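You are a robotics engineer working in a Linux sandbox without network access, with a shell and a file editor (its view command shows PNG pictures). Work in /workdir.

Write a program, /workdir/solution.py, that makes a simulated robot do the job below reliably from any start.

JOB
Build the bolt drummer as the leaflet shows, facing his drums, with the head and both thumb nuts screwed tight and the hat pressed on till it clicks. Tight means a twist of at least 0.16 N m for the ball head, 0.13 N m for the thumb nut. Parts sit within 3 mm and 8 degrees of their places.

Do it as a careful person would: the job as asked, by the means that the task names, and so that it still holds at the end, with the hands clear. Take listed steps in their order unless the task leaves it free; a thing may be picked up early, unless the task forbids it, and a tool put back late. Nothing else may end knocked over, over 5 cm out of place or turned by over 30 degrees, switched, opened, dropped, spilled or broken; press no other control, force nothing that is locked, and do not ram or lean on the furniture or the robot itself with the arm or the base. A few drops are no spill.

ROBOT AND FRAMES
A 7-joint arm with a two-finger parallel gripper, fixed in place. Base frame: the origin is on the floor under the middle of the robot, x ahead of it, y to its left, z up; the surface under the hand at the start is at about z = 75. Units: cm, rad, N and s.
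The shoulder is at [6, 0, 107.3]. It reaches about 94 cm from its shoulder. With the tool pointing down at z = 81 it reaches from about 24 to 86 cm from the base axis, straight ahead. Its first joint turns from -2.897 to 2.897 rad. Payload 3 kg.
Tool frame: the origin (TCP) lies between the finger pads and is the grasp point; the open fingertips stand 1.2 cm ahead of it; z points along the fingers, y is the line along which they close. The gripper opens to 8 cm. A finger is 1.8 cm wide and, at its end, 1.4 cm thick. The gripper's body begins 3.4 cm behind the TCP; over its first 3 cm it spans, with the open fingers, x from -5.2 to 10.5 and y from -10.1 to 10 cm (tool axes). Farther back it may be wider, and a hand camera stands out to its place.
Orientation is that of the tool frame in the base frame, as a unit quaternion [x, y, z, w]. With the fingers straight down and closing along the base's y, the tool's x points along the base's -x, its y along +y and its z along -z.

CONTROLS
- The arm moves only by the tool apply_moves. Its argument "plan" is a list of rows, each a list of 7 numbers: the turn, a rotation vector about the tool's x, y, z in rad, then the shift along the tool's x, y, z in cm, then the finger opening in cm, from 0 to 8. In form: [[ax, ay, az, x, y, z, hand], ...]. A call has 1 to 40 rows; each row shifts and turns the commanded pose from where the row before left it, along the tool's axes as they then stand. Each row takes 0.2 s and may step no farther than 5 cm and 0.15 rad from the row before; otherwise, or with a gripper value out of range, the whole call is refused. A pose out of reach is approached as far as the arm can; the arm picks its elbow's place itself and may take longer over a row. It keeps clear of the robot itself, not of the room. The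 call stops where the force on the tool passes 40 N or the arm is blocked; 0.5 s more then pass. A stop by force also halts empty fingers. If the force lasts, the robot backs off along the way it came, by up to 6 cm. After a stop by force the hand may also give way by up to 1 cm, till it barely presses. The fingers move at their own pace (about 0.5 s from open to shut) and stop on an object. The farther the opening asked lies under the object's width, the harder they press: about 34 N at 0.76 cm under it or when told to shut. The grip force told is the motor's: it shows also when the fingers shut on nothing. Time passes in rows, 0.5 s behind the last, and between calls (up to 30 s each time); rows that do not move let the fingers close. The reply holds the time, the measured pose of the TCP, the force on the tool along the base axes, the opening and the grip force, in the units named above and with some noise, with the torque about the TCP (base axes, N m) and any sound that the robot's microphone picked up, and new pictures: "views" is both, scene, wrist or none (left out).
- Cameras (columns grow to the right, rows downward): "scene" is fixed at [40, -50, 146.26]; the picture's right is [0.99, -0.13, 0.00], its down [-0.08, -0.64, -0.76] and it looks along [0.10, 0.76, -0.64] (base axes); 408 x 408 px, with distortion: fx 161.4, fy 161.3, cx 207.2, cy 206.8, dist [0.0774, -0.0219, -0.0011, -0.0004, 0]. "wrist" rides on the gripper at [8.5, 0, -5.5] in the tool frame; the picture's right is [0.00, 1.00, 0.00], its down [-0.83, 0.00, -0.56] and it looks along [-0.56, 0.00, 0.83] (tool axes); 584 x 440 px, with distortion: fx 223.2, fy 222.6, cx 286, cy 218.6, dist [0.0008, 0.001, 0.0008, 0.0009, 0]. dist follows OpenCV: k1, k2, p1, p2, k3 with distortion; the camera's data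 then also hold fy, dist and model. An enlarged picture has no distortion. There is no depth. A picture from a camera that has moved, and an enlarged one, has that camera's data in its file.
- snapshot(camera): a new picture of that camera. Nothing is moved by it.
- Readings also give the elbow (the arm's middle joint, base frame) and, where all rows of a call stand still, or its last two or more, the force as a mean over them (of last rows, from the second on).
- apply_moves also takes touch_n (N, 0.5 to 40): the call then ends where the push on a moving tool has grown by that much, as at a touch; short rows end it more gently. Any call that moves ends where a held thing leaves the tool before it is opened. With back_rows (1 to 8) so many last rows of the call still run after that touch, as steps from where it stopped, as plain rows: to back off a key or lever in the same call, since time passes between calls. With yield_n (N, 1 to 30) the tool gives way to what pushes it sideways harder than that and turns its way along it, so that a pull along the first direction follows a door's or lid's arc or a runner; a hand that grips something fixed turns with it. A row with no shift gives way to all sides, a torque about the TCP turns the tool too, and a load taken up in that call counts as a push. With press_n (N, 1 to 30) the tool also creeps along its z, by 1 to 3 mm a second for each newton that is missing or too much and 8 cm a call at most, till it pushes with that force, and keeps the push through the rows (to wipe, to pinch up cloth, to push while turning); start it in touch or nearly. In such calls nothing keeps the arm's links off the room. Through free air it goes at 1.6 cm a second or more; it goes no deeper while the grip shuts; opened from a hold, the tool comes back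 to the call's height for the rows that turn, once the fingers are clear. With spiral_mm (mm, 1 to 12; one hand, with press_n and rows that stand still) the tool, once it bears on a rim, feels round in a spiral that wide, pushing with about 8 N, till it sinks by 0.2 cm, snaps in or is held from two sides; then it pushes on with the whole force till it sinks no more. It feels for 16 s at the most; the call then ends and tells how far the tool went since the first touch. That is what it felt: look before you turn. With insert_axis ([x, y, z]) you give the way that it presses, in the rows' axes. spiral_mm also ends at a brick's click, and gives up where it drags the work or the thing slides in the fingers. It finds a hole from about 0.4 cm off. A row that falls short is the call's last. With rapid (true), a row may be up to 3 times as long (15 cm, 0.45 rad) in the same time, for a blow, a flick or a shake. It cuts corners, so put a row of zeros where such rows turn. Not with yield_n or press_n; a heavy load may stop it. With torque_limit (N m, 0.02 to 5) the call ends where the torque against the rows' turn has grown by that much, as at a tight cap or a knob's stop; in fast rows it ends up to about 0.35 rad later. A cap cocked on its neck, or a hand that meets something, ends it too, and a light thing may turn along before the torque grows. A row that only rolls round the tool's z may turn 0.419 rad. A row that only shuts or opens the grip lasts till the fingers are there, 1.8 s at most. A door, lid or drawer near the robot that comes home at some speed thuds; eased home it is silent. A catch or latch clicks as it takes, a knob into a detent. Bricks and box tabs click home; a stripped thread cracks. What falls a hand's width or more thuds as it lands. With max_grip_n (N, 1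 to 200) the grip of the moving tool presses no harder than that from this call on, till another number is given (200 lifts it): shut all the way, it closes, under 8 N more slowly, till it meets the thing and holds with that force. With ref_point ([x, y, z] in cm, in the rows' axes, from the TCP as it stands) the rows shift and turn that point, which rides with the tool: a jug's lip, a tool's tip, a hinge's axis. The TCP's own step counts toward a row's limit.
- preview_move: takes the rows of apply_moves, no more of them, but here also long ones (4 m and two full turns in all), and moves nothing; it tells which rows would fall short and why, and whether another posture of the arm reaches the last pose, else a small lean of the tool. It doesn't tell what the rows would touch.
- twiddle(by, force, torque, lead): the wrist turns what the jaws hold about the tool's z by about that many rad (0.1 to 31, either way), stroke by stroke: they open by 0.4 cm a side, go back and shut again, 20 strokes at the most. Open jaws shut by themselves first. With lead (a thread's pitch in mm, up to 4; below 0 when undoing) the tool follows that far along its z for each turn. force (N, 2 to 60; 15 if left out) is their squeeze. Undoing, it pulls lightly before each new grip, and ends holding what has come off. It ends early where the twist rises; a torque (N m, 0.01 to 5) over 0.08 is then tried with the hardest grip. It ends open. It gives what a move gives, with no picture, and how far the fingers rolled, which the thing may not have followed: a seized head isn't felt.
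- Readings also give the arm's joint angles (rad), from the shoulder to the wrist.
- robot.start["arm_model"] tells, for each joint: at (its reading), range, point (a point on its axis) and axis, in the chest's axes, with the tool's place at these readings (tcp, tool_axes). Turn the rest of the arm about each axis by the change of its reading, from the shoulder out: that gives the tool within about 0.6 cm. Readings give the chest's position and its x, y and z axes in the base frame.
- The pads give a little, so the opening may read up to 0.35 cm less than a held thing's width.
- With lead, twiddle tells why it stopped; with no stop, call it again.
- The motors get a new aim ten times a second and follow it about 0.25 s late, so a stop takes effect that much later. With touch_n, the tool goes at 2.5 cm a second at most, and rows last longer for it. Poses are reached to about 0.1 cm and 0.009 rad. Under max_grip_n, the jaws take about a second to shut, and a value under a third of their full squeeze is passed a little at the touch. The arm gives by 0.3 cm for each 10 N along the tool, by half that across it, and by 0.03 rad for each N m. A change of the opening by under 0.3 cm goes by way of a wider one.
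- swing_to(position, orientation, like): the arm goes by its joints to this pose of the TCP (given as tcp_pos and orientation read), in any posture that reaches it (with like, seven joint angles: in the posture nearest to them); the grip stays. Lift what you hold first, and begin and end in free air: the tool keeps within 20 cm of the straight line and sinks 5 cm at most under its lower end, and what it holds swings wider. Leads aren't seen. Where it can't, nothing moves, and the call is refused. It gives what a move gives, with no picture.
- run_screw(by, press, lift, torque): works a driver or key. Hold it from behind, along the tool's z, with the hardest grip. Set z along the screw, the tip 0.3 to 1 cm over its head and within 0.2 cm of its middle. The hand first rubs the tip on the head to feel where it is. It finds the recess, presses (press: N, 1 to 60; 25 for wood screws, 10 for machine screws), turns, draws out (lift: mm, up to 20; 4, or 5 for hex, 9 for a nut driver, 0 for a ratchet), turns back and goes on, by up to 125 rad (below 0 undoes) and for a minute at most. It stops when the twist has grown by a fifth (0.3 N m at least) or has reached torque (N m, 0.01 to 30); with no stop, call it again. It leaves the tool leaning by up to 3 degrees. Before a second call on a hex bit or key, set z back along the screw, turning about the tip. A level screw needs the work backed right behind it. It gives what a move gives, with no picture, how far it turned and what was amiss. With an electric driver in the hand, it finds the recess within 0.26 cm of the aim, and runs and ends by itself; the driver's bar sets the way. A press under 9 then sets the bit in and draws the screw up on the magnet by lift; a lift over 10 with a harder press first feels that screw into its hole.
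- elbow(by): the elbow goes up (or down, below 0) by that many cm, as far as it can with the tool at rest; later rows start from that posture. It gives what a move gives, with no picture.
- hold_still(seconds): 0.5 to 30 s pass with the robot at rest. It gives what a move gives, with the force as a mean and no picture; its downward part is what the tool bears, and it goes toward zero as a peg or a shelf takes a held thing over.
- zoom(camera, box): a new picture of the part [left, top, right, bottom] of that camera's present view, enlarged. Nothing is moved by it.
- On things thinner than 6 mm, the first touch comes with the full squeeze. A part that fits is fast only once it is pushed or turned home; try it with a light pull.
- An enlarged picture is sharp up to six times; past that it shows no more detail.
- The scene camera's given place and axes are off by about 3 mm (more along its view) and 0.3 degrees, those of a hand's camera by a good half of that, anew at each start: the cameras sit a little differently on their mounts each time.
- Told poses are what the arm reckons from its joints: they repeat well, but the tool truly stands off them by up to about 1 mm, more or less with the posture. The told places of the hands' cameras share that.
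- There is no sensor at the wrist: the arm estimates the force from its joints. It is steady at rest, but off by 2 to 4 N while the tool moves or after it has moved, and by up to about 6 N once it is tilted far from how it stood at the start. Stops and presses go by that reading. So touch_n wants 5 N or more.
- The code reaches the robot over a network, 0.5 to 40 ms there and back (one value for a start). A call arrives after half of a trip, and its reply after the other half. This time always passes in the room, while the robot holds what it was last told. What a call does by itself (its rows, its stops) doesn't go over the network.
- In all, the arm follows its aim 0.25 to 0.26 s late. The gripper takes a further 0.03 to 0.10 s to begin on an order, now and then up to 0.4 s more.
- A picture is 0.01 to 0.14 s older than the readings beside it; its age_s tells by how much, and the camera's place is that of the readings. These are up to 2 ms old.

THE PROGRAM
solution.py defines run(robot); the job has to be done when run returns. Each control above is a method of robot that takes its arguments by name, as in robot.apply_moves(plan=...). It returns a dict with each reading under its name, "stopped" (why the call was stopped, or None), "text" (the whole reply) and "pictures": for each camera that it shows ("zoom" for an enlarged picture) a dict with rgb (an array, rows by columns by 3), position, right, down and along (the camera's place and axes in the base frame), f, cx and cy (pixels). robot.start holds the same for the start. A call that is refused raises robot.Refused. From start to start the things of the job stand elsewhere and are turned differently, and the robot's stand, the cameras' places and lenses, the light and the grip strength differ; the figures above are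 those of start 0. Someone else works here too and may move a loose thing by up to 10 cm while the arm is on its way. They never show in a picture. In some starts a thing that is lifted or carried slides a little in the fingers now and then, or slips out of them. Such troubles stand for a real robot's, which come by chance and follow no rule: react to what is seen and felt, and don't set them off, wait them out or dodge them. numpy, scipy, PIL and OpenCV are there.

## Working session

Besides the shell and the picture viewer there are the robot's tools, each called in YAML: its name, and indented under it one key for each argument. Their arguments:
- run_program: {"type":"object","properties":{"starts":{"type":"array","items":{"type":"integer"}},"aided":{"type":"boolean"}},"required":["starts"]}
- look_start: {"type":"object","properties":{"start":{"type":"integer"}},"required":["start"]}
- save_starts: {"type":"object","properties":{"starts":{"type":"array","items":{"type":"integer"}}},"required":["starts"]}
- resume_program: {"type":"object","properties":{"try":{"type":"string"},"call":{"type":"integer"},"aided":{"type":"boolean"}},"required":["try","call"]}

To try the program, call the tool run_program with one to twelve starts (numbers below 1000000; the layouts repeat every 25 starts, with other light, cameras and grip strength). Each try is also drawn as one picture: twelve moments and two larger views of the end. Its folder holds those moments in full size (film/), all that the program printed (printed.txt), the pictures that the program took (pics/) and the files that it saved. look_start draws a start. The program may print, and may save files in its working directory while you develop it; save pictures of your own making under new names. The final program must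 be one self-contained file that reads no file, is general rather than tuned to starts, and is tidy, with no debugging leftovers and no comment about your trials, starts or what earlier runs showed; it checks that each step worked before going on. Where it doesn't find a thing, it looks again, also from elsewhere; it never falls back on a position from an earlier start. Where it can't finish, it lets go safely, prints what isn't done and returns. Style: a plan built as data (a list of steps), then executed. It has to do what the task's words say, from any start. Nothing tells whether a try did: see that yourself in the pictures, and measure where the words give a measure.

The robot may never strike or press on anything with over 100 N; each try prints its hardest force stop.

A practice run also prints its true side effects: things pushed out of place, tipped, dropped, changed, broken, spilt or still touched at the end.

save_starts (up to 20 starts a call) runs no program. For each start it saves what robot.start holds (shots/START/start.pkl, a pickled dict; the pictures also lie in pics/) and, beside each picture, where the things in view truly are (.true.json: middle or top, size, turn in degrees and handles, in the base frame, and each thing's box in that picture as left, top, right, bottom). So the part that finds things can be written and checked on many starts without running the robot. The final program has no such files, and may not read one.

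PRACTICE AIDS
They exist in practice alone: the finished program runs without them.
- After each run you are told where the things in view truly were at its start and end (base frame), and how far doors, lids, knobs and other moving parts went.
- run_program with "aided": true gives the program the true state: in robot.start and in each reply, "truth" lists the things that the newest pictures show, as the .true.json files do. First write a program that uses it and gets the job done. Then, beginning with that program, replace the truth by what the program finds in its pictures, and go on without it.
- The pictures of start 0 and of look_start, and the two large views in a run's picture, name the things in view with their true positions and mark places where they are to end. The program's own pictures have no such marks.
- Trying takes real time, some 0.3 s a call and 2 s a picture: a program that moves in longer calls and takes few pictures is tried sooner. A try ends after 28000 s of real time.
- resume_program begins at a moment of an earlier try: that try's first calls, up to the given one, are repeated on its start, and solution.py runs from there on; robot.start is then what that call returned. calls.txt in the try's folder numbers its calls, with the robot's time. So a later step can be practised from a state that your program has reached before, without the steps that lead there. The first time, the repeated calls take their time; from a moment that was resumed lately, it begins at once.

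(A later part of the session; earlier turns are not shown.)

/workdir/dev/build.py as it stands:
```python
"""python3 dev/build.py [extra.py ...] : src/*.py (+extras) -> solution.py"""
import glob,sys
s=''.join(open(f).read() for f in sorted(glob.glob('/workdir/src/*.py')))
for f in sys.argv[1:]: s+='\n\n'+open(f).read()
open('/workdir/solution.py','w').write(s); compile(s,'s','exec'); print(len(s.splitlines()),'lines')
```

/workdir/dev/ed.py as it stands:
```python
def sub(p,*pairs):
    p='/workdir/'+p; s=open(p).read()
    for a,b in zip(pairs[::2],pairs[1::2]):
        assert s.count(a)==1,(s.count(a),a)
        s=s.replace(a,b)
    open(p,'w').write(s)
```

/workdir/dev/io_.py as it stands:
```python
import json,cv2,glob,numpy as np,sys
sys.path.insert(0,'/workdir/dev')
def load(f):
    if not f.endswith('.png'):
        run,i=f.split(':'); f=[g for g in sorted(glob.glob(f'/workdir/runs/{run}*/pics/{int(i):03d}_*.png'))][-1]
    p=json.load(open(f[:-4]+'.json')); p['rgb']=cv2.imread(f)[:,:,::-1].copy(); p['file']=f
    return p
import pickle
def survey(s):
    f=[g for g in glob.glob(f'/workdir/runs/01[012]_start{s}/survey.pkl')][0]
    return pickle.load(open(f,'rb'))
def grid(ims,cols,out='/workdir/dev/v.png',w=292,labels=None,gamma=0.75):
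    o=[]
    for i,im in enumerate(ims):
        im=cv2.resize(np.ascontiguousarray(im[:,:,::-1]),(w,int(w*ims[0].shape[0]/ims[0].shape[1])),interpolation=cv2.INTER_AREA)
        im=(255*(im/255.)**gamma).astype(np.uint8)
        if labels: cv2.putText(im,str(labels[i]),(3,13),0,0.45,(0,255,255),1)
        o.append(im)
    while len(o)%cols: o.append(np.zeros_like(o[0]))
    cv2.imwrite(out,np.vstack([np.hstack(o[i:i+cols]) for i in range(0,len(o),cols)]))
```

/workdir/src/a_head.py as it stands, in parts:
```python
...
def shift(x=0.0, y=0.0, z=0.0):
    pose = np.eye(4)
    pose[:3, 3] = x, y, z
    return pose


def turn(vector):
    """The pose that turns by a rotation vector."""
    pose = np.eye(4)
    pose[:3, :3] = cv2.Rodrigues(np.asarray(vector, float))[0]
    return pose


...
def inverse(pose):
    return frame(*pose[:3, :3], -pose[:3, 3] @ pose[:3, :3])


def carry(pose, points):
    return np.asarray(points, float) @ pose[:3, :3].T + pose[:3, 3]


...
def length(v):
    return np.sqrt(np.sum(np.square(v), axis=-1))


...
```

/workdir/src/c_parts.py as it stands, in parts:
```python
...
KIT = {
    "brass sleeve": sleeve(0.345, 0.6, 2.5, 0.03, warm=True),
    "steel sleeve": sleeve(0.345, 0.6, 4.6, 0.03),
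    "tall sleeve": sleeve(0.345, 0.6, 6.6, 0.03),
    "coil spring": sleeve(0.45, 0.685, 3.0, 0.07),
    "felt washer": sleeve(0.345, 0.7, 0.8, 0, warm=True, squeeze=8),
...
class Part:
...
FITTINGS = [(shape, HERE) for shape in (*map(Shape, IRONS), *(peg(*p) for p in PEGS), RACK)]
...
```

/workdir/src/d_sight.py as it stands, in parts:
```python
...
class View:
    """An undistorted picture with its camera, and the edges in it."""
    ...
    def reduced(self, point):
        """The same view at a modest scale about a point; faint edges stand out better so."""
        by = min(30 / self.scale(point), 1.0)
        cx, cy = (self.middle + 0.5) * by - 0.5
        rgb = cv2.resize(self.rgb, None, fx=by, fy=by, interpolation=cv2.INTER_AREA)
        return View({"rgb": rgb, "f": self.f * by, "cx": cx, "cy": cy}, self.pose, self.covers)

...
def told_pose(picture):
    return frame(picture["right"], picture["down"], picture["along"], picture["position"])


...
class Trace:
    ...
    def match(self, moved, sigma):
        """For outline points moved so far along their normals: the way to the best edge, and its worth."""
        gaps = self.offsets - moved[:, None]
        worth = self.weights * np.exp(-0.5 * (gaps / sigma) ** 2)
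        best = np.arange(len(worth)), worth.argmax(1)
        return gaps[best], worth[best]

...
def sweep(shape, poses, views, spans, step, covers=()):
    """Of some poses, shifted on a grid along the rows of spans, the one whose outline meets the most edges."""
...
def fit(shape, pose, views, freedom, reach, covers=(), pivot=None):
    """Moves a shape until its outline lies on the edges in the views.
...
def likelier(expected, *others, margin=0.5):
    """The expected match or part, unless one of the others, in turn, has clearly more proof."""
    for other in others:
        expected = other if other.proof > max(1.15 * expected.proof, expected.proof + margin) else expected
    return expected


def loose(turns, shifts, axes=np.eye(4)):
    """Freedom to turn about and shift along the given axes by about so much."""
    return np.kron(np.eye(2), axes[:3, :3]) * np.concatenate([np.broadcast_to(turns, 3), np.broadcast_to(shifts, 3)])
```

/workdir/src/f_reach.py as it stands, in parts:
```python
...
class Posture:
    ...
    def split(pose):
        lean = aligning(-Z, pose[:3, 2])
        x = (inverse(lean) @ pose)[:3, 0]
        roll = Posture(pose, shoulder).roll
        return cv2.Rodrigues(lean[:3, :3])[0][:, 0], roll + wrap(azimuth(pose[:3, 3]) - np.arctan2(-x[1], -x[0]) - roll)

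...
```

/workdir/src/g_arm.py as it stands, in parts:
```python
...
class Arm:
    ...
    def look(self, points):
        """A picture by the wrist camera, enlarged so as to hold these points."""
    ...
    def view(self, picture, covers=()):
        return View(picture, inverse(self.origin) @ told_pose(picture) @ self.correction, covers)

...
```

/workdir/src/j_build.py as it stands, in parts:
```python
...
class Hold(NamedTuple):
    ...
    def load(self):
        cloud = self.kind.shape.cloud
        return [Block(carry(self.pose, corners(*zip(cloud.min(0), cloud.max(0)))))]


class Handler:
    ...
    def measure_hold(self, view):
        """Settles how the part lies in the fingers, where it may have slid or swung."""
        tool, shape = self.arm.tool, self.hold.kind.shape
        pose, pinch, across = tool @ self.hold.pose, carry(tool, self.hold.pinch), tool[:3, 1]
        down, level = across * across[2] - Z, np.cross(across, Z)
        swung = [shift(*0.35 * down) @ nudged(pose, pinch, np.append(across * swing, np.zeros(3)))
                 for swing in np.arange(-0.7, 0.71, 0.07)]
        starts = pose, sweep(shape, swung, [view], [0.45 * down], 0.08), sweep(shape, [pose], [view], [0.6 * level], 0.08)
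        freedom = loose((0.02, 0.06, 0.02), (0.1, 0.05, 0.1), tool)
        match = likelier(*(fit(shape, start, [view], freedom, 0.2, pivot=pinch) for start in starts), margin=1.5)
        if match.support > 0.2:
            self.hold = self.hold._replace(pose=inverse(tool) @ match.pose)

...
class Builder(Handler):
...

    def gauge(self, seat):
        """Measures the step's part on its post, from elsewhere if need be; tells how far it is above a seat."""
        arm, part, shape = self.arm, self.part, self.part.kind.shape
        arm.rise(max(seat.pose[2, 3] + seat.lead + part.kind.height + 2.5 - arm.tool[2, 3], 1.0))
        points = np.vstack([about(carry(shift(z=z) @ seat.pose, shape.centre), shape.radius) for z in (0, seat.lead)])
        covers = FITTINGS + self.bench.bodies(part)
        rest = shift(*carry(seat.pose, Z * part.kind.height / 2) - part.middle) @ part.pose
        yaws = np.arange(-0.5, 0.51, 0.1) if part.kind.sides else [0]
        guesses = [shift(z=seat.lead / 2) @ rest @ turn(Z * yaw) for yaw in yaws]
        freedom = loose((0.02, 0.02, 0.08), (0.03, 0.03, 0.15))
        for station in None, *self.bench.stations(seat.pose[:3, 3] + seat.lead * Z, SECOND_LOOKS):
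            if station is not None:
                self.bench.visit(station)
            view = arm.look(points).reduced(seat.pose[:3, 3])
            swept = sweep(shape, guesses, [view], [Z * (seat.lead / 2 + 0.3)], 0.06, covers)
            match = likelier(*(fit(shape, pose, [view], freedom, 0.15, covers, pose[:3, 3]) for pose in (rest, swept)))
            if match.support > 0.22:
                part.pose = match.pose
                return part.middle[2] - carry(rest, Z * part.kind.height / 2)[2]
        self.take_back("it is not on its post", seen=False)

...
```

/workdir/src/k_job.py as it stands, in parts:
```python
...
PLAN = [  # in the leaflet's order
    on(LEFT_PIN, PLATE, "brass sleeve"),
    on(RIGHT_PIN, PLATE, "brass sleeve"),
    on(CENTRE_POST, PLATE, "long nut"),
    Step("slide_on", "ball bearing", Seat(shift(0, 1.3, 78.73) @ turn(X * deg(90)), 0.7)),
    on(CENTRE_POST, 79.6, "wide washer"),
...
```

```bash
cd /workdir; export OMP_NUM_THREADS=1 OPENBLAS_NUM_THREADS=1; ls runs/031_start6/pics | grep png | sed -n 4,8p; grep -n ' zoom' runs/031_start6/log.txt | head -4 | cut -c1-60
cat > /tmp/g1.py <<'E'
import sys,re,os
exec(open('/workdir/dev/lib.py').read())
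def one(view,name,seat,partpose,built,red):
    kind=KIT[name]; shape=kind.shape; part=Part(name,partpose)
    covers=FITTINGS+built
    rest=shift(*carry(seat.pose,Z*kind.height/2)-part.middle)@part.pose
    yaws=np.arange(-0.5,0.51,0.1) if kind.sides else [0]
    guesses=[shift(z=seat.lead/2)@rest@turn(Z*y) for y in yaws]
    freedom=loose((0.02,0.02,0.08),(0.03,0.03,0.15))
    if red: view=view.reduced(seat.pose[:3,3])
    swept=sweep(shape,guesses,[view],[Z*(seat.lead/2+0.3)],0.06,covers)
    m=likelier(*(fit(shape,p,[view],freedom,0.15,covers,p[:3,3]) for p in (rest,swept)))
    return m.support, carry(m.pose,Z*kind.height/2)[2]-carry(rest,Z*kind.height/2)[2]
for s in map(int,sys.argv[1:]):
    d=f'/workdir/runs/031_start{s}'; out=[]; ab=[]
    for k in range(19):
        try: st=pickle.load(open(f'{d}/state{k+1:02d}.pkl','rb'))
        except: break
        c=st['call']; fs=[f for f in sorted(glob.glob(d+'/pics/*_zoom.png'),key=lambda f:int(os.path.basename(f).split('_')[0])) if int(os.path.basename(f).split('_')[0])<=c+OFF] if (OFF:=1) else 0
        p=load(fs[-1]); v=View(p,inverse(st['origin'])@told_pose(p)@st['corr'])
        name,pose=st['built'][-1]; built=[(KIT[n].shape,q) for n,q in st['built'][:-1]+[l[:2] for l in st['loose']]]
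        a=one(v,name,PLAN[k].seat,pose,built,0); b=one(v,name,PLAN[k].seat,pose,built,1)
        out.append(f'{k}:{a[0]:.2f}/{b[0]:.2f}({a[1]:+.2f}/{b[1]:+.2f})')
        # absent test: the next part for the same post, in this picture
        nxt=[t for t in PLAN[k+1:] if length((t.seat.pose-PLAN[k].seat.pose)[:2,3])<.1][:1]
        for t in nxt:
            bb=built+[(KIT[name].shape,pose)]
            a=one(v,t.name,t.seat,t.seat.pose,bb,0); b=one(v,t.name,t.seat,t.seat.pose,bb,1)
            ab.append(f'{t.name[:5]}:{a[0]:.2f}/{b[0]:.2f}({b[1]:+.1f})')
    print(s,*out); print('   absent',*ab,flush=True)
E
(timeout 280 python3 /tmp/g1.py 6 2 11 14 > /tmp/g1a.txt 2>&1 &) ; timeout 280 python3 /tmp/g1.py 7 17 20 9; sleep 5; cat /tmp/g1a.txt
```

```text
007_zoom.png
008_zoom.png
010_zoom.png
011_zoom.png
014_zoom.png
6:6 zoom
7:7 zoom
9:9 zoom
10:10 zoom
7 0:0.00/0.00(+0.00/+0.00) 1:0.00/0.00(+0.00/+0.00) 2:0.00/0.00(+0.00/+0.00) 3:0.00/0.00(+0.00/+0.00) 4:0.10/0.10(+0.15/+0.12) 5:0.01/0.01(+0.00/+0.00) 6:0.00/0.00(+0.00/+0.00) 7:0.18/0.24(+4.01/+4.02) 8:0.00/0.00(+0.00/+0.00) 9:0.00/0.00(+0.00/+0.00) 10:0.00/0.00(+0.00/+0.00) 11:0.00/0.00(+0.00/+0.00) 12:0.00/0.00(+0.00/+0.00) 13:0.00/0.00(+0.00/+0.00) 14:0.00/0.00(+0.00/+0.00) 15:0.00/0.00(+0.00/+0.00) 16:0.00/0.00(+0.00/+0.00) 17:0.00/0.00(+0.00/+0.00) 18:0.45/0.60(+0.71/+0.69)
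   absent coppe:0.00/0.00(+0.0) six-s:0.00/0.00(+0.0) wide :0.00/0.00(+0.0) leg n:0.07/0.09(-0.0) coil :0.00/0.00(+0.0) large:0.00/0.00(+0.0) small:0.00/0.00(+0.0) arm n:0.00/0.00(+0.0) felt :0.00/0.00(+0.0) ball :0.00/0.00(+0.0) thumb:0.00/0.00(+0.0) small:0.00/0.00(+0.0) hat:0.00/0.00(+0.0) thumb:0.00/0.00(+0.0)
17 0:0.00/0.00(+0.00/+0.00) 1:0.00/0.00(+0.00/+0.00) 2:0.00/0.00(+0.00/+0.00) 3:0.02/0.02(-0.01/-0.01) 4:0.00/0.00(+0.00/+0.00) 5:0.00/0.00(+0.00/+0.00) 6:0.00/0.00(+0.00/+0.00) 7:0.00/0.00(+0.00/+0.00) 8:0.00/0.00(-0.00/-0.00) 9:0.00/0.00(+0.00/+0.00) 10:0.00/0.00(+0.00/+0.00) 11:0.00/0.00(+0.00/+0.00) 12:0.00/0.00(+0.00/+0.00) 13:0.00/0.00(+0.00/+0.00) 14:0.00/0.00(+0.00/+0.00) 15:0.00/0.00(+0.00/+0.00) 16:0.02/0.05(+0.00/-0.00) 17:0.03/0.04(-0.05/-0.05) 18:0.51/0.61(+0.72/+0.71)
   absent coppe:0.00/0.00(+0.0) six-s:0.00/0.00(+0.0) wide :0.00/0.00(+0.0) leg n:0.06/0.08(+0.1) coil :0.00/0.00(+0.0) large:0.00/0.00(+0.0) small:0.00/0.00(+0.0) arm n:0.00/0.00(+0.0) felt :0.00/0.00(+0.0) ball :0.00/0.00(+0.0) thumb:0.00/0.00(+0.0) small:0.00/0.00(+0.0) hat:0.00/0.00(+0.0) thumb:0.00/0.00(+0.0)
20 0:0.00/0.00(+0.00/+0.00) 1:0.00/0.00(+0.00/+0.00) 2:0.00/0.00(+0.00/+0.00) 3:0.00/0.00(+0.00/+0.00) 4:0.00/0.00(+0.00/+0.00) 5:0.00/0.00(+0.00/+0.00) 6:0.00/0.00(+0.00/+0.00) 7:0.01/0.21(+0.00/+5.76) 8:0.00/0.00(+0.00/+0.00) 9:0.00/0.00(+0.00/+0.00) 10:0.00/0.00(+0.00/+0.00) 11:0.04/0.04(+2.48/+2.39) 12:0.00/0.00(+0.00/+0.00) 13:0.00/0.00(+0.00/+0.00) 14:0.00/0.00(+0.00/+0.00) 15:0.04/0.05(-0.12/-0.11) 16:0.00/0.00(+0.00/+0.00) 17:0.00/0.00(+0.00/+0.00) 18:0.50/0.58(+0.72/+0.72)
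   absent coppe:0.00/0.00(+0.0) six-s:0.00/0.00(+0.0) wide :0.00/0.00(+0.0) leg n:0.01/0.00(-0.3) coil :0.00/0.00(+0.0) large:0.00/0.00(+0.0) small:0.00/0.00(+0.0) arm n:0.05/0.08(-0.0) felt :0.00/0.00(+0.0) ball :0.00/0.00(+0.0) thumb:0.00/0.00(+0.0) small:0.00/0.00(+0.0) hat:0.06/0.06(-0.0) thumb:0.00/0.00(+0.0)
9 0:0.00/0.00(+0.00/+0.00) 1:0.00/0.00(+0.00/+0.00) 2:0.00/0.00(+0.00/+0.00) 3:0.11/0.11(-0.34/-0.34) 4:0.00/0.00(+0.00/+0.00) 5:0.00/0.00(+0.00/+0.00) 6:0.00/0.00(+0.00/+0.00) 7:0.24/0.24(+4.70/+4.70) 8:0.00/0.00(-0.00/-0.00) 9:0.00/0.00(+0.00/+0.00) 10:0.00/0.00(+0.00/+0.00) 11:0.00/0.00(+0.00/+0.00) 12:0.00/0.00(+0.00/+0.00) 13:0.08/0.07(+0.67/+0.63) 14:0.00/0.00(+0.00/+0.00) 15:0.00/0.00(+0.00/+0.00) 16:0.04/0.05(+0.00/+0.01) 17:0.03/0.02(+0.05/-0.02) 18:0.45/0.51(+0.70/+0.69)
   absent coppe:0.00/0.00(+0.0) six-s:0.00/0.00(+0.0) wide :0.00/0.00(+0.0) leg n:0.08/0.09(+3.6) coil :0.17/0.17(+4.2) large:0.00/0.00(+0.0) small:0.00/0.00(+0.0) arm n:0.00/0.00(+0.0) felt :0.00/0.00(+0.0) ball :0.00/0.00(+0.0) thumb:0.00/0.00(+1.0) small:0.00/0.00(+0.0) hat:0.00/0.00(+0.0) thumb:0.00/0.00(+0.0)
6 0:0.00/0.00(+0.00/+0.00) 1:0.00/0.00(+0.00/+0.00) 2:0.00/0.00(+0.00/+0.00) 3:0.00/0.00(+0.00/+0.00) 4:0.00/0.00(+0.00/+0.00) 5:0.00/0.00(+0.00/+0.00) 6:0.00/0.00(+0.00/+0.00) 7:0.00/0.00(+0.00/+0.00) 8:0.00/0.00(+0.00/+0.00) 9:0.00/0.00(+0.00/+0.00) 10:0.00/0.00(+0.00/+0.00) 11:0.00/0.00(+0.00/+0.00) 12:0.20/0.71(+0.02/+0.86) 13:0.00/0.00(+0.00/+0.00) 14:0.00/0.00(+0.00/+0.00) 15:0.00/0.00(+0.00/+0.00) 16:0.00/0.00(+0.00/+0.00) 17:0.00/0.00(+0.00/+0.00) 18:0.44/0.53(+0.70/+0.69)
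   absent coppe:0.00/0.00(+0.0) six-s:0.00/0.00(+0.0) wide :0.00/0.00(+0.0) leg n:0.01/0.01(-0.3) coil :0.00/0.00(+0.0) large:0.00/0.00(+0.0) small:0.00/0.00(+0.0) arm n:0.00/0.00(+0.0) felt :0.00/0.00(+0.0) ball :0.00/0.00(+0.0) thumb:0.00/0.00(+0.0) small:0.00/0.00(+0.0) hat:0.00/0.00(+0.0) thumb:0.00/0.00(+0.0)
2 0:0.00/0.00(+0.00/+0.00) 1:0.00/0.00(+0.00/+0.00) 2:0.27/0.28(+4.62/+3.61) 3:0.00/0.00(+0.00/+0.00) 4:0.00/0.00(+0.00/+0.00) 5:0.00/0.00(+0.00/+0.00) 6:0.00/0.00(+0.00/+0.00) 7:0.00/0.00(+0.00/+0.00) 8:0.00/0.00(+0.00/+0.00) 9:0.00/0.00(+0.00/+0.00) 10:0.00/0.00(+0.00/+0.00) 11:0.00/0.00(+0.00/+0.00) 12:0.00/0.00(+0.00/+0.00) 13:0.01/0.01(-0.01/-0.01) 14:0.00/0.00(+0.00/+0.00) 15:0.00/0.00(+0.00/+0.00) 16:0.14/0.19(-0.09/-0.09) 17:0.05/0.06(-0.05/-0.25) 18:0.45/0.54(+0.71/+0.70)
   absent coppe:0.00/0.00(+0.0) six-s:0.00/0.00(+0.0) wide :0.05/0.07(-0.1) leg n:0.07/0.08(+3.1) coil :0.00/0.00(+0.0) large:0.00/0.00(+0.0) small:0.00/0.00(+0.0) arm n:0.00/0.00(+0.0) felt :0.00/0.00(+0.0) ball :0.00/0.00(+0.0) thumb:0.00/0.00(+0.0) small:0.00/0.00(+0.0) hat:0.00/0.00(+0.0) thumb:0.16/0.14(-0.0)
11 0:0.00/0.00(+0.00/+0.00) 1:0.00/0.00(+0.00/+0.00) 2:0.00/0.00(+0.00/+0.00) 3:0.00/0.00(+0.00/+0.00) 4:0.00/0.00(+0.00/+0.00) 5:0.00/0.00(+0.00/+0.00) 6:0.00/0.00(+0.00/+0.00) 7:0.00/0.00(+0.00/+0.00) 8:0.00/0.00(+0.00/+0.00) 9:0.00/0.00(+0.00/+0.00) 10:0.00/0.00(+0.00/+0.00) 11:0.10/0.09(+0.04/+0.02) 12:0.00/0.00(+0.00/+0.00) 13:0.00/0.00(+0.00/+0.00) 14:0.00/0.00(+0.00/+0.00) 15:0.42/0.40(+0.49/+0.52) 16:0.00/0.00(+0.00/+0.00) 17:0.00/0.00(+0.00/+0.00) 18:0.46/0.56(+0.70/+0.69)
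   absent coppe:0.00/0.00(+0.0) six-s:0.00/0.00(+0.0) wide :0.00/0.00(+0.0) leg n:0.08/0.10(+3.2) coil :0.00/0.00(+0.0) large:0.00/0.00(+0.0) small:0.00/0.00(+0.0) arm n:0.00/0.00(+0.0) felt :0.18/0.21(-0.0) ball :0.00/0.00(+0.0) thumb:0.00/0.00(+0.0) small:0.00/0.00(+0.0) hat:0.13/0.14(-0.3) thumb:0.00/0.00(+0.0)
14 0:0.00/0.00(+0.00/+0.00) 1:0.00/0.00(+0.00/+0.00) 2:0.10/0.03(+0.02/+0.01) 3:0.03/0.02(-0.01/+0.00) 4:0.40/0.55(+0.03/+0.02) 5:0.00/0.00(+0.00/+0.00) 6:0.00/0.00(+0.00/+0.00) 7:0.09/0.09(+0.35/+0.96) 8:0.00/0.00(+0.00/+0.00) 9:0.00/0.00(+0.00/+0.00) 10:0.00/0.00(+0.00/+0.00) 11:0.00/0.00(+0.00/+0.00) 12:0.00/0.00(+0.00/+0.00) 13:0.00/0.00(+0.00/+0.00) 14:0.00/0.00(+0.00/+0.00)
   absent coppe:0.00/0.00(+0.0) six-s:0.00/0.00(+0.0) wide :0.00/0.00(+0.0) leg n:0.07/0.07(+0.6) coil :0.00/0.00(+0.0) large:0.00/0.00(+0.0) small:0.00/0.00(+0.0) arm n:0.00/0.00(+0.0) felt :0.00/0.00(+0.0) ball :0.00/0.00(+0.0) thumb:0.00/0.00(+0.0) small:0.00/0.00(+0.0)
```

```bash
cd /workdir; ls runs/031_start6/pics | grep png | sed 's/_zoom.png//' | sort -n | tr '\n' ' '; echo; grep ' zoom' runs/031_start6/log.txt | cut -d' ' -f1 | tr '\n' ' '
```

```text
000_scene.png 000_wrist.png 001_wrist.png 007 008 010 011 014 016 017 019 022 024 026 029 032 034 037 039 041 044 047 049 052 054 057 059 062 064 067 069 071 074 077 079 083 086 098 101 112 115 118 127 130 138 141 144 155 159 167 169 172 184 187 197 199 202 213 216 228 230 233 242 245 253 255 258 269 272 281 283 287 293 296 303 305 311 314 324 326 329 336 339 346 349 352 361 364 376 378 381 389 392 403 405 409 415 418 430 432 435 443 446 458 460 463 469 472 480 482 485 491 494 505 508 518 521 530 533 542 545 559 561 565 568 577 580 590 593 603 606 615 617 620 626 629 638 669 671 675 682 685 696 698 701 712 715 726 728 731 737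 740 751 812 814 817 828 832 840 878 884 885 886 
6 7 9 10 12 14 15 16 18 20 22 24 26 28 30 32 34 36 38 40 42 44 46 48 50 52 54 56 58 60 62 64 67 70 80 83 93 95 98 106 109 116 118 121 131 134 141 143 146 156 159 168 170 173 183 186 197 199 202 210 213 220 222 225 235 238 247 249 252 258 261 267 269 275 278 287 289 292 298 301 308 310 313 322 325 336 338 341 348 351 362 364 367 373 376 387 389 392 400 403 414 416 419 425 428 435 437 440 446 449 459 462 472 475 484 487 495 498 512 514 517 520 529 532 542 545 554 557 566 568 571 577 580 588 618 620 623 630 633 644 646 649 659 662 673 675 678 684 687 698 756 758 761 772 775 783 820 826 827 828 
```

```bash
cd /workdir; export OMP_NUM_THREADS=1 OPENBLAS_NUM_THREADS=1; python3 - <<'E'
s=open('/tmp/g1.py').read()
a=s.index("        c=st['call']"); b=s.index("        p=load(")
s=s[:a]+"""        c=st['call']; zs=[int(l.split()[0]) for l in open(d+'/log.txt') if re.match(r'\\d+ zoom',l)]
        fs=sorted(glob.glob(d+'/pics/*_zoom.png'),key=lambda f:int(os.path.basename(f).split('_')[0]))[:sum(z<=c for z in zs)]
"""+s[b:]
open('/tmp/g1.py','w').write(s)
E
(timeout 280 python3 /tmp/g1.py 6 2 11 14 > /tmp/g1a.txt 2>&1 &) ; timeout 280 python3 /tmp/g1.py 7 17 20 9; sleep 5; cat /tmp/g1a.txt
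```

```text
7 0:0.73/0.76(+0.03/+0.03) 1:0.67/0.69(-0.03/-0.02) 2:0.76/0.76(+0.04/+0.04) 3:0.71/0.76(+0.02/+0.01) 4:0.66/0.64(+0.01/+0.00) 5:0.66/0.77(+0.07/+0.07) 6:0.72/0.80(+0.03/+0.02) 7:0.39/0.39(+0.12/+0.12) 8:0.40/0.40(+0.01/+0.01) 9:0.67/0.66(+0.07/+0.07) 10:0.42/0.41(+0.04/+0.04) 11:0.68/0.58(+0.05/+0.05) 12:0.54/0.54(+0.03/+0.03) 13:0.69/0.64(+0.03/+0.04) 14:0.71/0.72(+0.06/+0.05) 15:0.38/0.43(-0.04/-0.07) 16:0.73/0.64(+0.04/+0.03) 17:0.61/0.59(+0.01/-0.01) 18:0.45/0.52(+0.06/+0.04)
   absent coppe:0.04/0.02(-0.0) six-s:0.06/0.11(+0.1) wide :0.10/0.11(+5.5) leg n:0.09/0.10(+6.7) coil :0.11/0.11(+4.5) large:0.07/0.06(+0.0) small:0.06/0.06(+0.1) arm n:0.10/0.12(+2.0) felt :0.06/0.08(-0.1) ball :0.05/0.05(-0.1) thumb:0.04/0.06(+0.0) small:0.23/0.22(-0.1) hat:0.06/0.07(-0.0) thumb:0.09/0.11(-0.4)
17 0:0.72/0.75(+0.06/+0.07) 1:0.66/0.64(-0.02/-0.04) 2:0.41/0.41(+0.01/+0.01) 3:0.71/0.78(+0.00/-0.03) 4:0.60/0.58(-0.05/-0.06) 5:0.62/0.77(+0.07/+0.06) 6:0.69/0.74(+0.04/+0.03) 7:0.38/0.38(+0.05/+0.05) 8:0.32/0.32(+0.01/+0.01) 9:0.41/0.40(+0.03/+0.03) 10:0.56/0.58(+0.04/+0.03) 11:0.70/0.60(+0.01/-0.01) 12:0.52/0.52(+0.06/+0.06) 13:0.61/0.57(+0.04/+0.01) 14:0.70/0.74(+0.09/+0.08) 15:0.42/0.48(-0.01/-0.02) 16:0.69/0.62(+0.11/+0.16) 17:0.56/0.56(+0.05/+0.09) 18:0.41/0.52(+0.11/+0.09)
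   absent coppe:0.04/0.04(-0.0) six-s:0.04/0.09(-0.1) wide :0.07/0.05(-0.0) leg n:0.09/0.04(+0.0) coil :0.11/0.11(+4.5) large:0.07/0.07(+0.1) small:0.07/0.06(+0.1) arm n:0.06/0.07(+1.7) felt :0.05/0.09(+0.0) ball :0.05/0.05(+0.0) thumb:0.05/0.07(-0.0) small:0.21/0.24(-0.0) hat:0.06/0.09(-0.0) thumb:0.04/0.11(-0.4)
20 0:0.69/0.67(+0.08/+0.07) 1:0.68/0.74(+0.02/+0.03) 2:0.73/0.67(+0.17/+0.11) 3:0.80/0.80(+0.04/+0.04) 4:0.74/0.71(+0.11/+0.11) 5:0.69/0.79(+0.09/+0.10) 6:0.67/0.66(+0.06/+0.02) 7:0.42/0.41(+0.06/+0.04) 8:0.48/0.48(+0.06/+0.06) 9:0.42/0.42(+0.06/+0.06) 10:0.61/0.61(+0.05/+0.20) 11:0.71/0.62(+0.03/+0.03) 12:0.60/0.58(+0.08/+0.07) 13:0.72/0.65(+0.06/+0.05) 14:0.74/0.77(+0.01/-0.02) 15:0.51/0.36(+0.00/+0.05) 16:0.76/0.67(+0.07/+0.06) 17:0.62/0.52(+0.07/+0.09) 18:0.49/0.51(+0.07/+0.06)
   absent coppe:0.04/0.05(+0.1) six-s:0.06/0.09(-0.0) wide :0.11/0.11(+0.0) leg n:0.04/0.03(+0.0) coil :0.14/0.12(+0.6) large:0.07/0.07(+0.1) small:0.07/0.06(+0.0) arm n:0.08/0.09(+0.4) felt :0.05/0.09(+0.1) ball :0.15/0.15(-0.4) thumb:0.05/0.05(+0.0) small:0.22/0.19(-0.1) hat:0.11/0.09(+0.0) thumb:0.04/0.05(-0.1)
9 0:0.70/0.75(+0.00/+0.02) 1:0.66/0.78(+0.05/+0.06) 2:0.78/0.78(+0.00/+0.00) 3:0.78/0.77(+0.04/+0.08) 4:0.63/0.63(+0.14/+0.14) 5:0.71/0.79(+0.07/+0.03) 6:0.73/0.74(+0.07/+0.03) 7:0.41/0.41(+0.07/+0.07) 8:0.47/0.47(+0.02/+0.02) 9:0.75/0.72(-0.08/-0.08) 10:0.44/0.46(+0.07/+0.06) 11:0.69/0.61(+0.02/+0.04) 12:0.53/0.53(+0.03/+0.03) 13:0.73/0.65(+0.04/+0.06) 14:0.74/0.66(+0.01/-0.00) 15:0.42/0.41(-0.07/-0.09) 16:0.72/0.59(+0.02/+0.04) 17:0.62/0.54(+0.02/+0.05) 18:0.49/0.55(+0.04/+0.03)
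   absent coppe:0.03/0.03(-0.1) six-s:0.07/0.10(+0.1) wide :0.10/0.09(+6.1) leg n:0.03/0.10(+7.0) coil :0.11/0.11(+3.7) large:0.06/0.06(+0.0) small:0.09/0.10(-0.1) arm n:0.10/0.13(+2.2) felt :0.05/0.09(+0.0) ball :0.13/0.13(+1.6) thumb:0.05/0.07(-0.0) small:0.23/0.20(-0.1) hat:0.03/0.02(-0.0) thumb:0.09/0.11(-0.4)
6 0:0.68/0.73(+0.02/+0.03) 1:0.63/0.63(-0.07/-0.08) 2:0.66/0.66(-0.00/-0.00) 3:0.72/0.76(+0.05/+0.08) 4:0.71/0.64(+0.02/+0.01) 5:0.70/0.79(+0.08/+0.09) 6:0.75/0.73(+0.08/+0.06) 7:0.38/0.38(+0.08/+0.08) 8:0.33/0.33(-0.05/-0.05) 9:0.71/0.70(+0.07/+0.06) 10:0.60/0.60(+0.00/+0.00) 11:0.68/0.59(+0.05/+0.02) 12:0.54/0.52(+0.11/+0.11) 13:0.69/0.64(+0.03/+0.02) 14:0.61/0.72(+0.04/-0.00) 15:0.34/0.29(-0.03/-0.05) 16:0.72/0.62(+0.04/+0.05) 17:0.62/0.51(+0.02/+0.02) 18:0.47/0.51(+0.07/+0.04)
   absent coppe:0.03/0.04(-0.0) six-s:0.08/0.10(+1.4) wide :0.02/0.02(-0.0) leg n:0.04/0.02(-0.0) coil :0.10/0.10(+3.4) large:0.06/0.07(-0.0) small:0.08/0.09(+0.1) arm n:0.08/0.07(+1.8) felt :0.03/0.05(+0.0) ball :0.19/0.18(-0.3) thumb:0.05/0.06(+0.0) small:0.24/0.24(-0.1) hat:0.07/0.04(+0.0) thumb:0.05/0.14(-0.4)
2 0:0.60/0.62(+0.07/+0.07) 1:0.59/0.67(+0.04/+0.04) 2:0.70/0.71(+0.11/+0.11) 3:0.72/0.78(+0.00/-0.01) 4:0.68/0.67(+0.12/+0.13) 5:0.68/0.77(+0.09/+0.10) 6:0.72/0.74(+0.03/-0.03) 7:0.37/0.37(+0.06/+0.06) 8:0.36/0.36(+0.15/+0.15) 9:0.73/0.71(+0.04/+0.04) 10:0.52/0.51(+0.11/+0.20) 11:0.69/0.60(-0.01/-0.02) 12:0.54/0.54(+0.02/+0.02) 13:0.67/0.62(+0.06/+0.07) 14:0.62/0.78(-0.05/-0.04) 15:0.32/0.44(-0.15/-0.14) 16:0.70/0.59(+0.02/+0.02) 17:0.52/0.47(+0.06/+0.12) 18:0.34/0.24(-0.00/+0.06)
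   absent coppe:0.02/0.02(+0.0) six-s:0.07/0.09(-0.0) wide :0.10/0.11(+7.1) leg n:0.04/0.12(+6.2) coil :0.07/0.07(+3.7) large:0.07/0.07(+0.0) small:0.10/0.10(+0.1) arm n:0.09/0.11(+0.5) felt :0.08/0.05(+0.1) ball :0.09/0.09(+0.1) thumb:0.04/0.05(+0.1) small:0.18/0.09(-0.2) hat:0.05/0.05(-0.0) thumb:0.05/0.06(-0.0)
11 0:0.67/0.62(+0.00/-0.01) 1:0.65/0.77(-0.01/-0.01) 2:0.58/0.56(+0.10/+0.08) 3:0.76/0.80(+0.01/-0.02) 4:0.66/0.57(-0.01/-0.02) 5:0.68/0.78(+0.10/+0.12) 6:0.68/0.74(+0.01/-0.02) 7:0.36/0.36(+0.17/+0.17) 8:0.52/0.52(-0.03/-0.03) 9:0.41/0.38(+0.08/+0.07) 10:0.56/0.59(+0.00/+0.02) 11:0.71/0.60(+0.01/+0.01) 12:0.57/0.55(+0.09/+0.08) 13:0.68/0.64(+0.02/+0.02) 14:0.69/0.75(+0.06/+0.04) 15:0.46/0.40(-0.01/+0.03) 16:0.69/0.61(+0.02/+0.01) 17:0.64/0.59(+0.04/+0.07) 18:0.48/0.56(+0.07/+0.04)
   absent coppe:0.03/0.03(-0.1) six-s:0.07/0.09(+0.1) wide :0.07/0.03(-0.0) leg n:0.03/0.10(+6.7) coil :0.12/0.12(+3.8) large:0.07/0.07(+0.0) small:0.08/0.07(+0.1) arm n:0.07/0.08(+2.2) felt :0.06/0.09(+0.0) ball :0.10/0.09(-0.0) thumb:0.06/0.08(-0.0) small:0.22/0.22(-0.1) hat:0.06/0.07(+0.1) thumb:0.02/0.03(-0.1)
14 0:0.67/0.76(+0.02/+0.02) 1:0.41/0.41(-0.02/-0.02) 2:0.62/0.62(+0.03/+0.03) 3:0.68/0.76(-0.00/-0.04) 4:0.62/0.62(+0.13/+0.13) 5:0.68/0.79(+0.07/+0.08) 6:0.67/0.72(+0.03/-0.01) 7:0.37/0.37(+0.02/+0.02) 8:0.29/0.29(+0.04/+0.04) 9:0.52/0.53(+0.04/+0.04) 10:0.32/0.33(-0.01/-0.03) 11:0.63/0.57(+0.04/+0.04) 12:0.50/0.50(-0.01/-0.01) 13:0.66/0.64(+0.05/+0.06) 14:0.68/0.71(+0.10/+0.08)
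   absent coppe:0.03/0.05(+0.0) six-s:0.03/0.09(+0.5) wide :0.05/0.05(-0.0) leg n:0.03/0.02(+0.0) coil :0.07/0.07(+5.3) large:0.06/0.06(+0.1) small:0.09/0.10(+0.1) arm n:0.09/0.12(+2.5) felt :0.09/0.10(+0.1) ball :0.08/0.08(+0.1) thumb:0.06/0.07(-0.1) small:0.16/0.21(-0.1)
```

```bash
cd /workdir; grep -n "match.support > 0.2" dev/old/src_v7/j_build.py; python3 - <<'E'
import sys; sys.path.insert(0,'dev')
from ed import sub
sub('src/j_build.py',"view = arm.look(points).reduced(seat.pose[:3, 3])","view = arm.look(points)","if match.support > 0.22:","if match.support > 0.2:")
E
diff dev/old/src_v7/j_build.py src/j_build.py; cp -r src dev/old/src_v8; python3 dev/build.py dev/x_log.py dev/x_trace.py
```

```text
136:        if match.support > 0.2:
303:            if match.support > 0.22:
38c38
<         """Views of some points from a place to the side of a tool pose, and then from that pose."""
---
>         """Views of some points from beside a tool pose (from two sides, if that pose hides them), then from the pose."""
42c42,44
<         for pose in fars[np.argmin(np.minimum(arm.strain(fars), 9) + (0, 0.8, 0.8, 1.5))], near:
---
>         *hidden, blind = [room.hides(points.mean(0), arm.camera(tool)) for tool in (*fars, near)]
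>         order = np.argsort(np.minimum(arm.strain(fars), 9) + (0, 0.8, 0.8, 1.5) + 3 * np.array(hidden))
>         for pose in *(fars[i] for i in order[:1 + blind]), near:
85c87
<         covers = FITTINGS + bench.bodies(part)
---
>         views, covers = [view.reduced(part.middle) for view in views], FITTINGS + bench.bodies(part)
87a90,91
>         if seen.support < 0.4:
>             seen = likelier(seen, *searched_about(part.middle, views, part.name, covers))
91c95
<         still_there = fit(seen.kind.shape, seen.pose, views[1:], loose(0.001, 0.001), 0.01, covers).support > 0.22
---
>         still_there = fit(seen.kind.shape, seen.pose, views[1:], loose(0.001, 0.05), 0.1, covers).support > 0.2
164c168
<         self.measure_hold(views[1])
---
>         self.measure_hold(views[-1])
303c307
<             if match.support > 0.22:
---
>             if match.support > 0.2:
2248 lines
```

```bash
cd /workdir; python3 - <<'E'
s=open('src/j_build.py').read()
a=s.index('def gauge'); s=s[:a]+s[a:].replace("if match.support > 0.2:","if match.support > 0.22:",1)
open('src/j_build.py','w').write(s)
E
diff dev/old/src_v7/j_build.py src/j_build.py | tail -5; cp src/* dev/old/src_v8/; python3 dev/build.py dev/x_log.py dev/x_trace.py
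```

```text
>         still_there = fit(seen.kind.shape, seen.pose, views[1:], loose(0.001, 0.05), 0.1, covers).support > 0.2
164c168
<         self.measure_hold(views[1])
---
>         self.measure_hold(views[-1])
2248 lines
```

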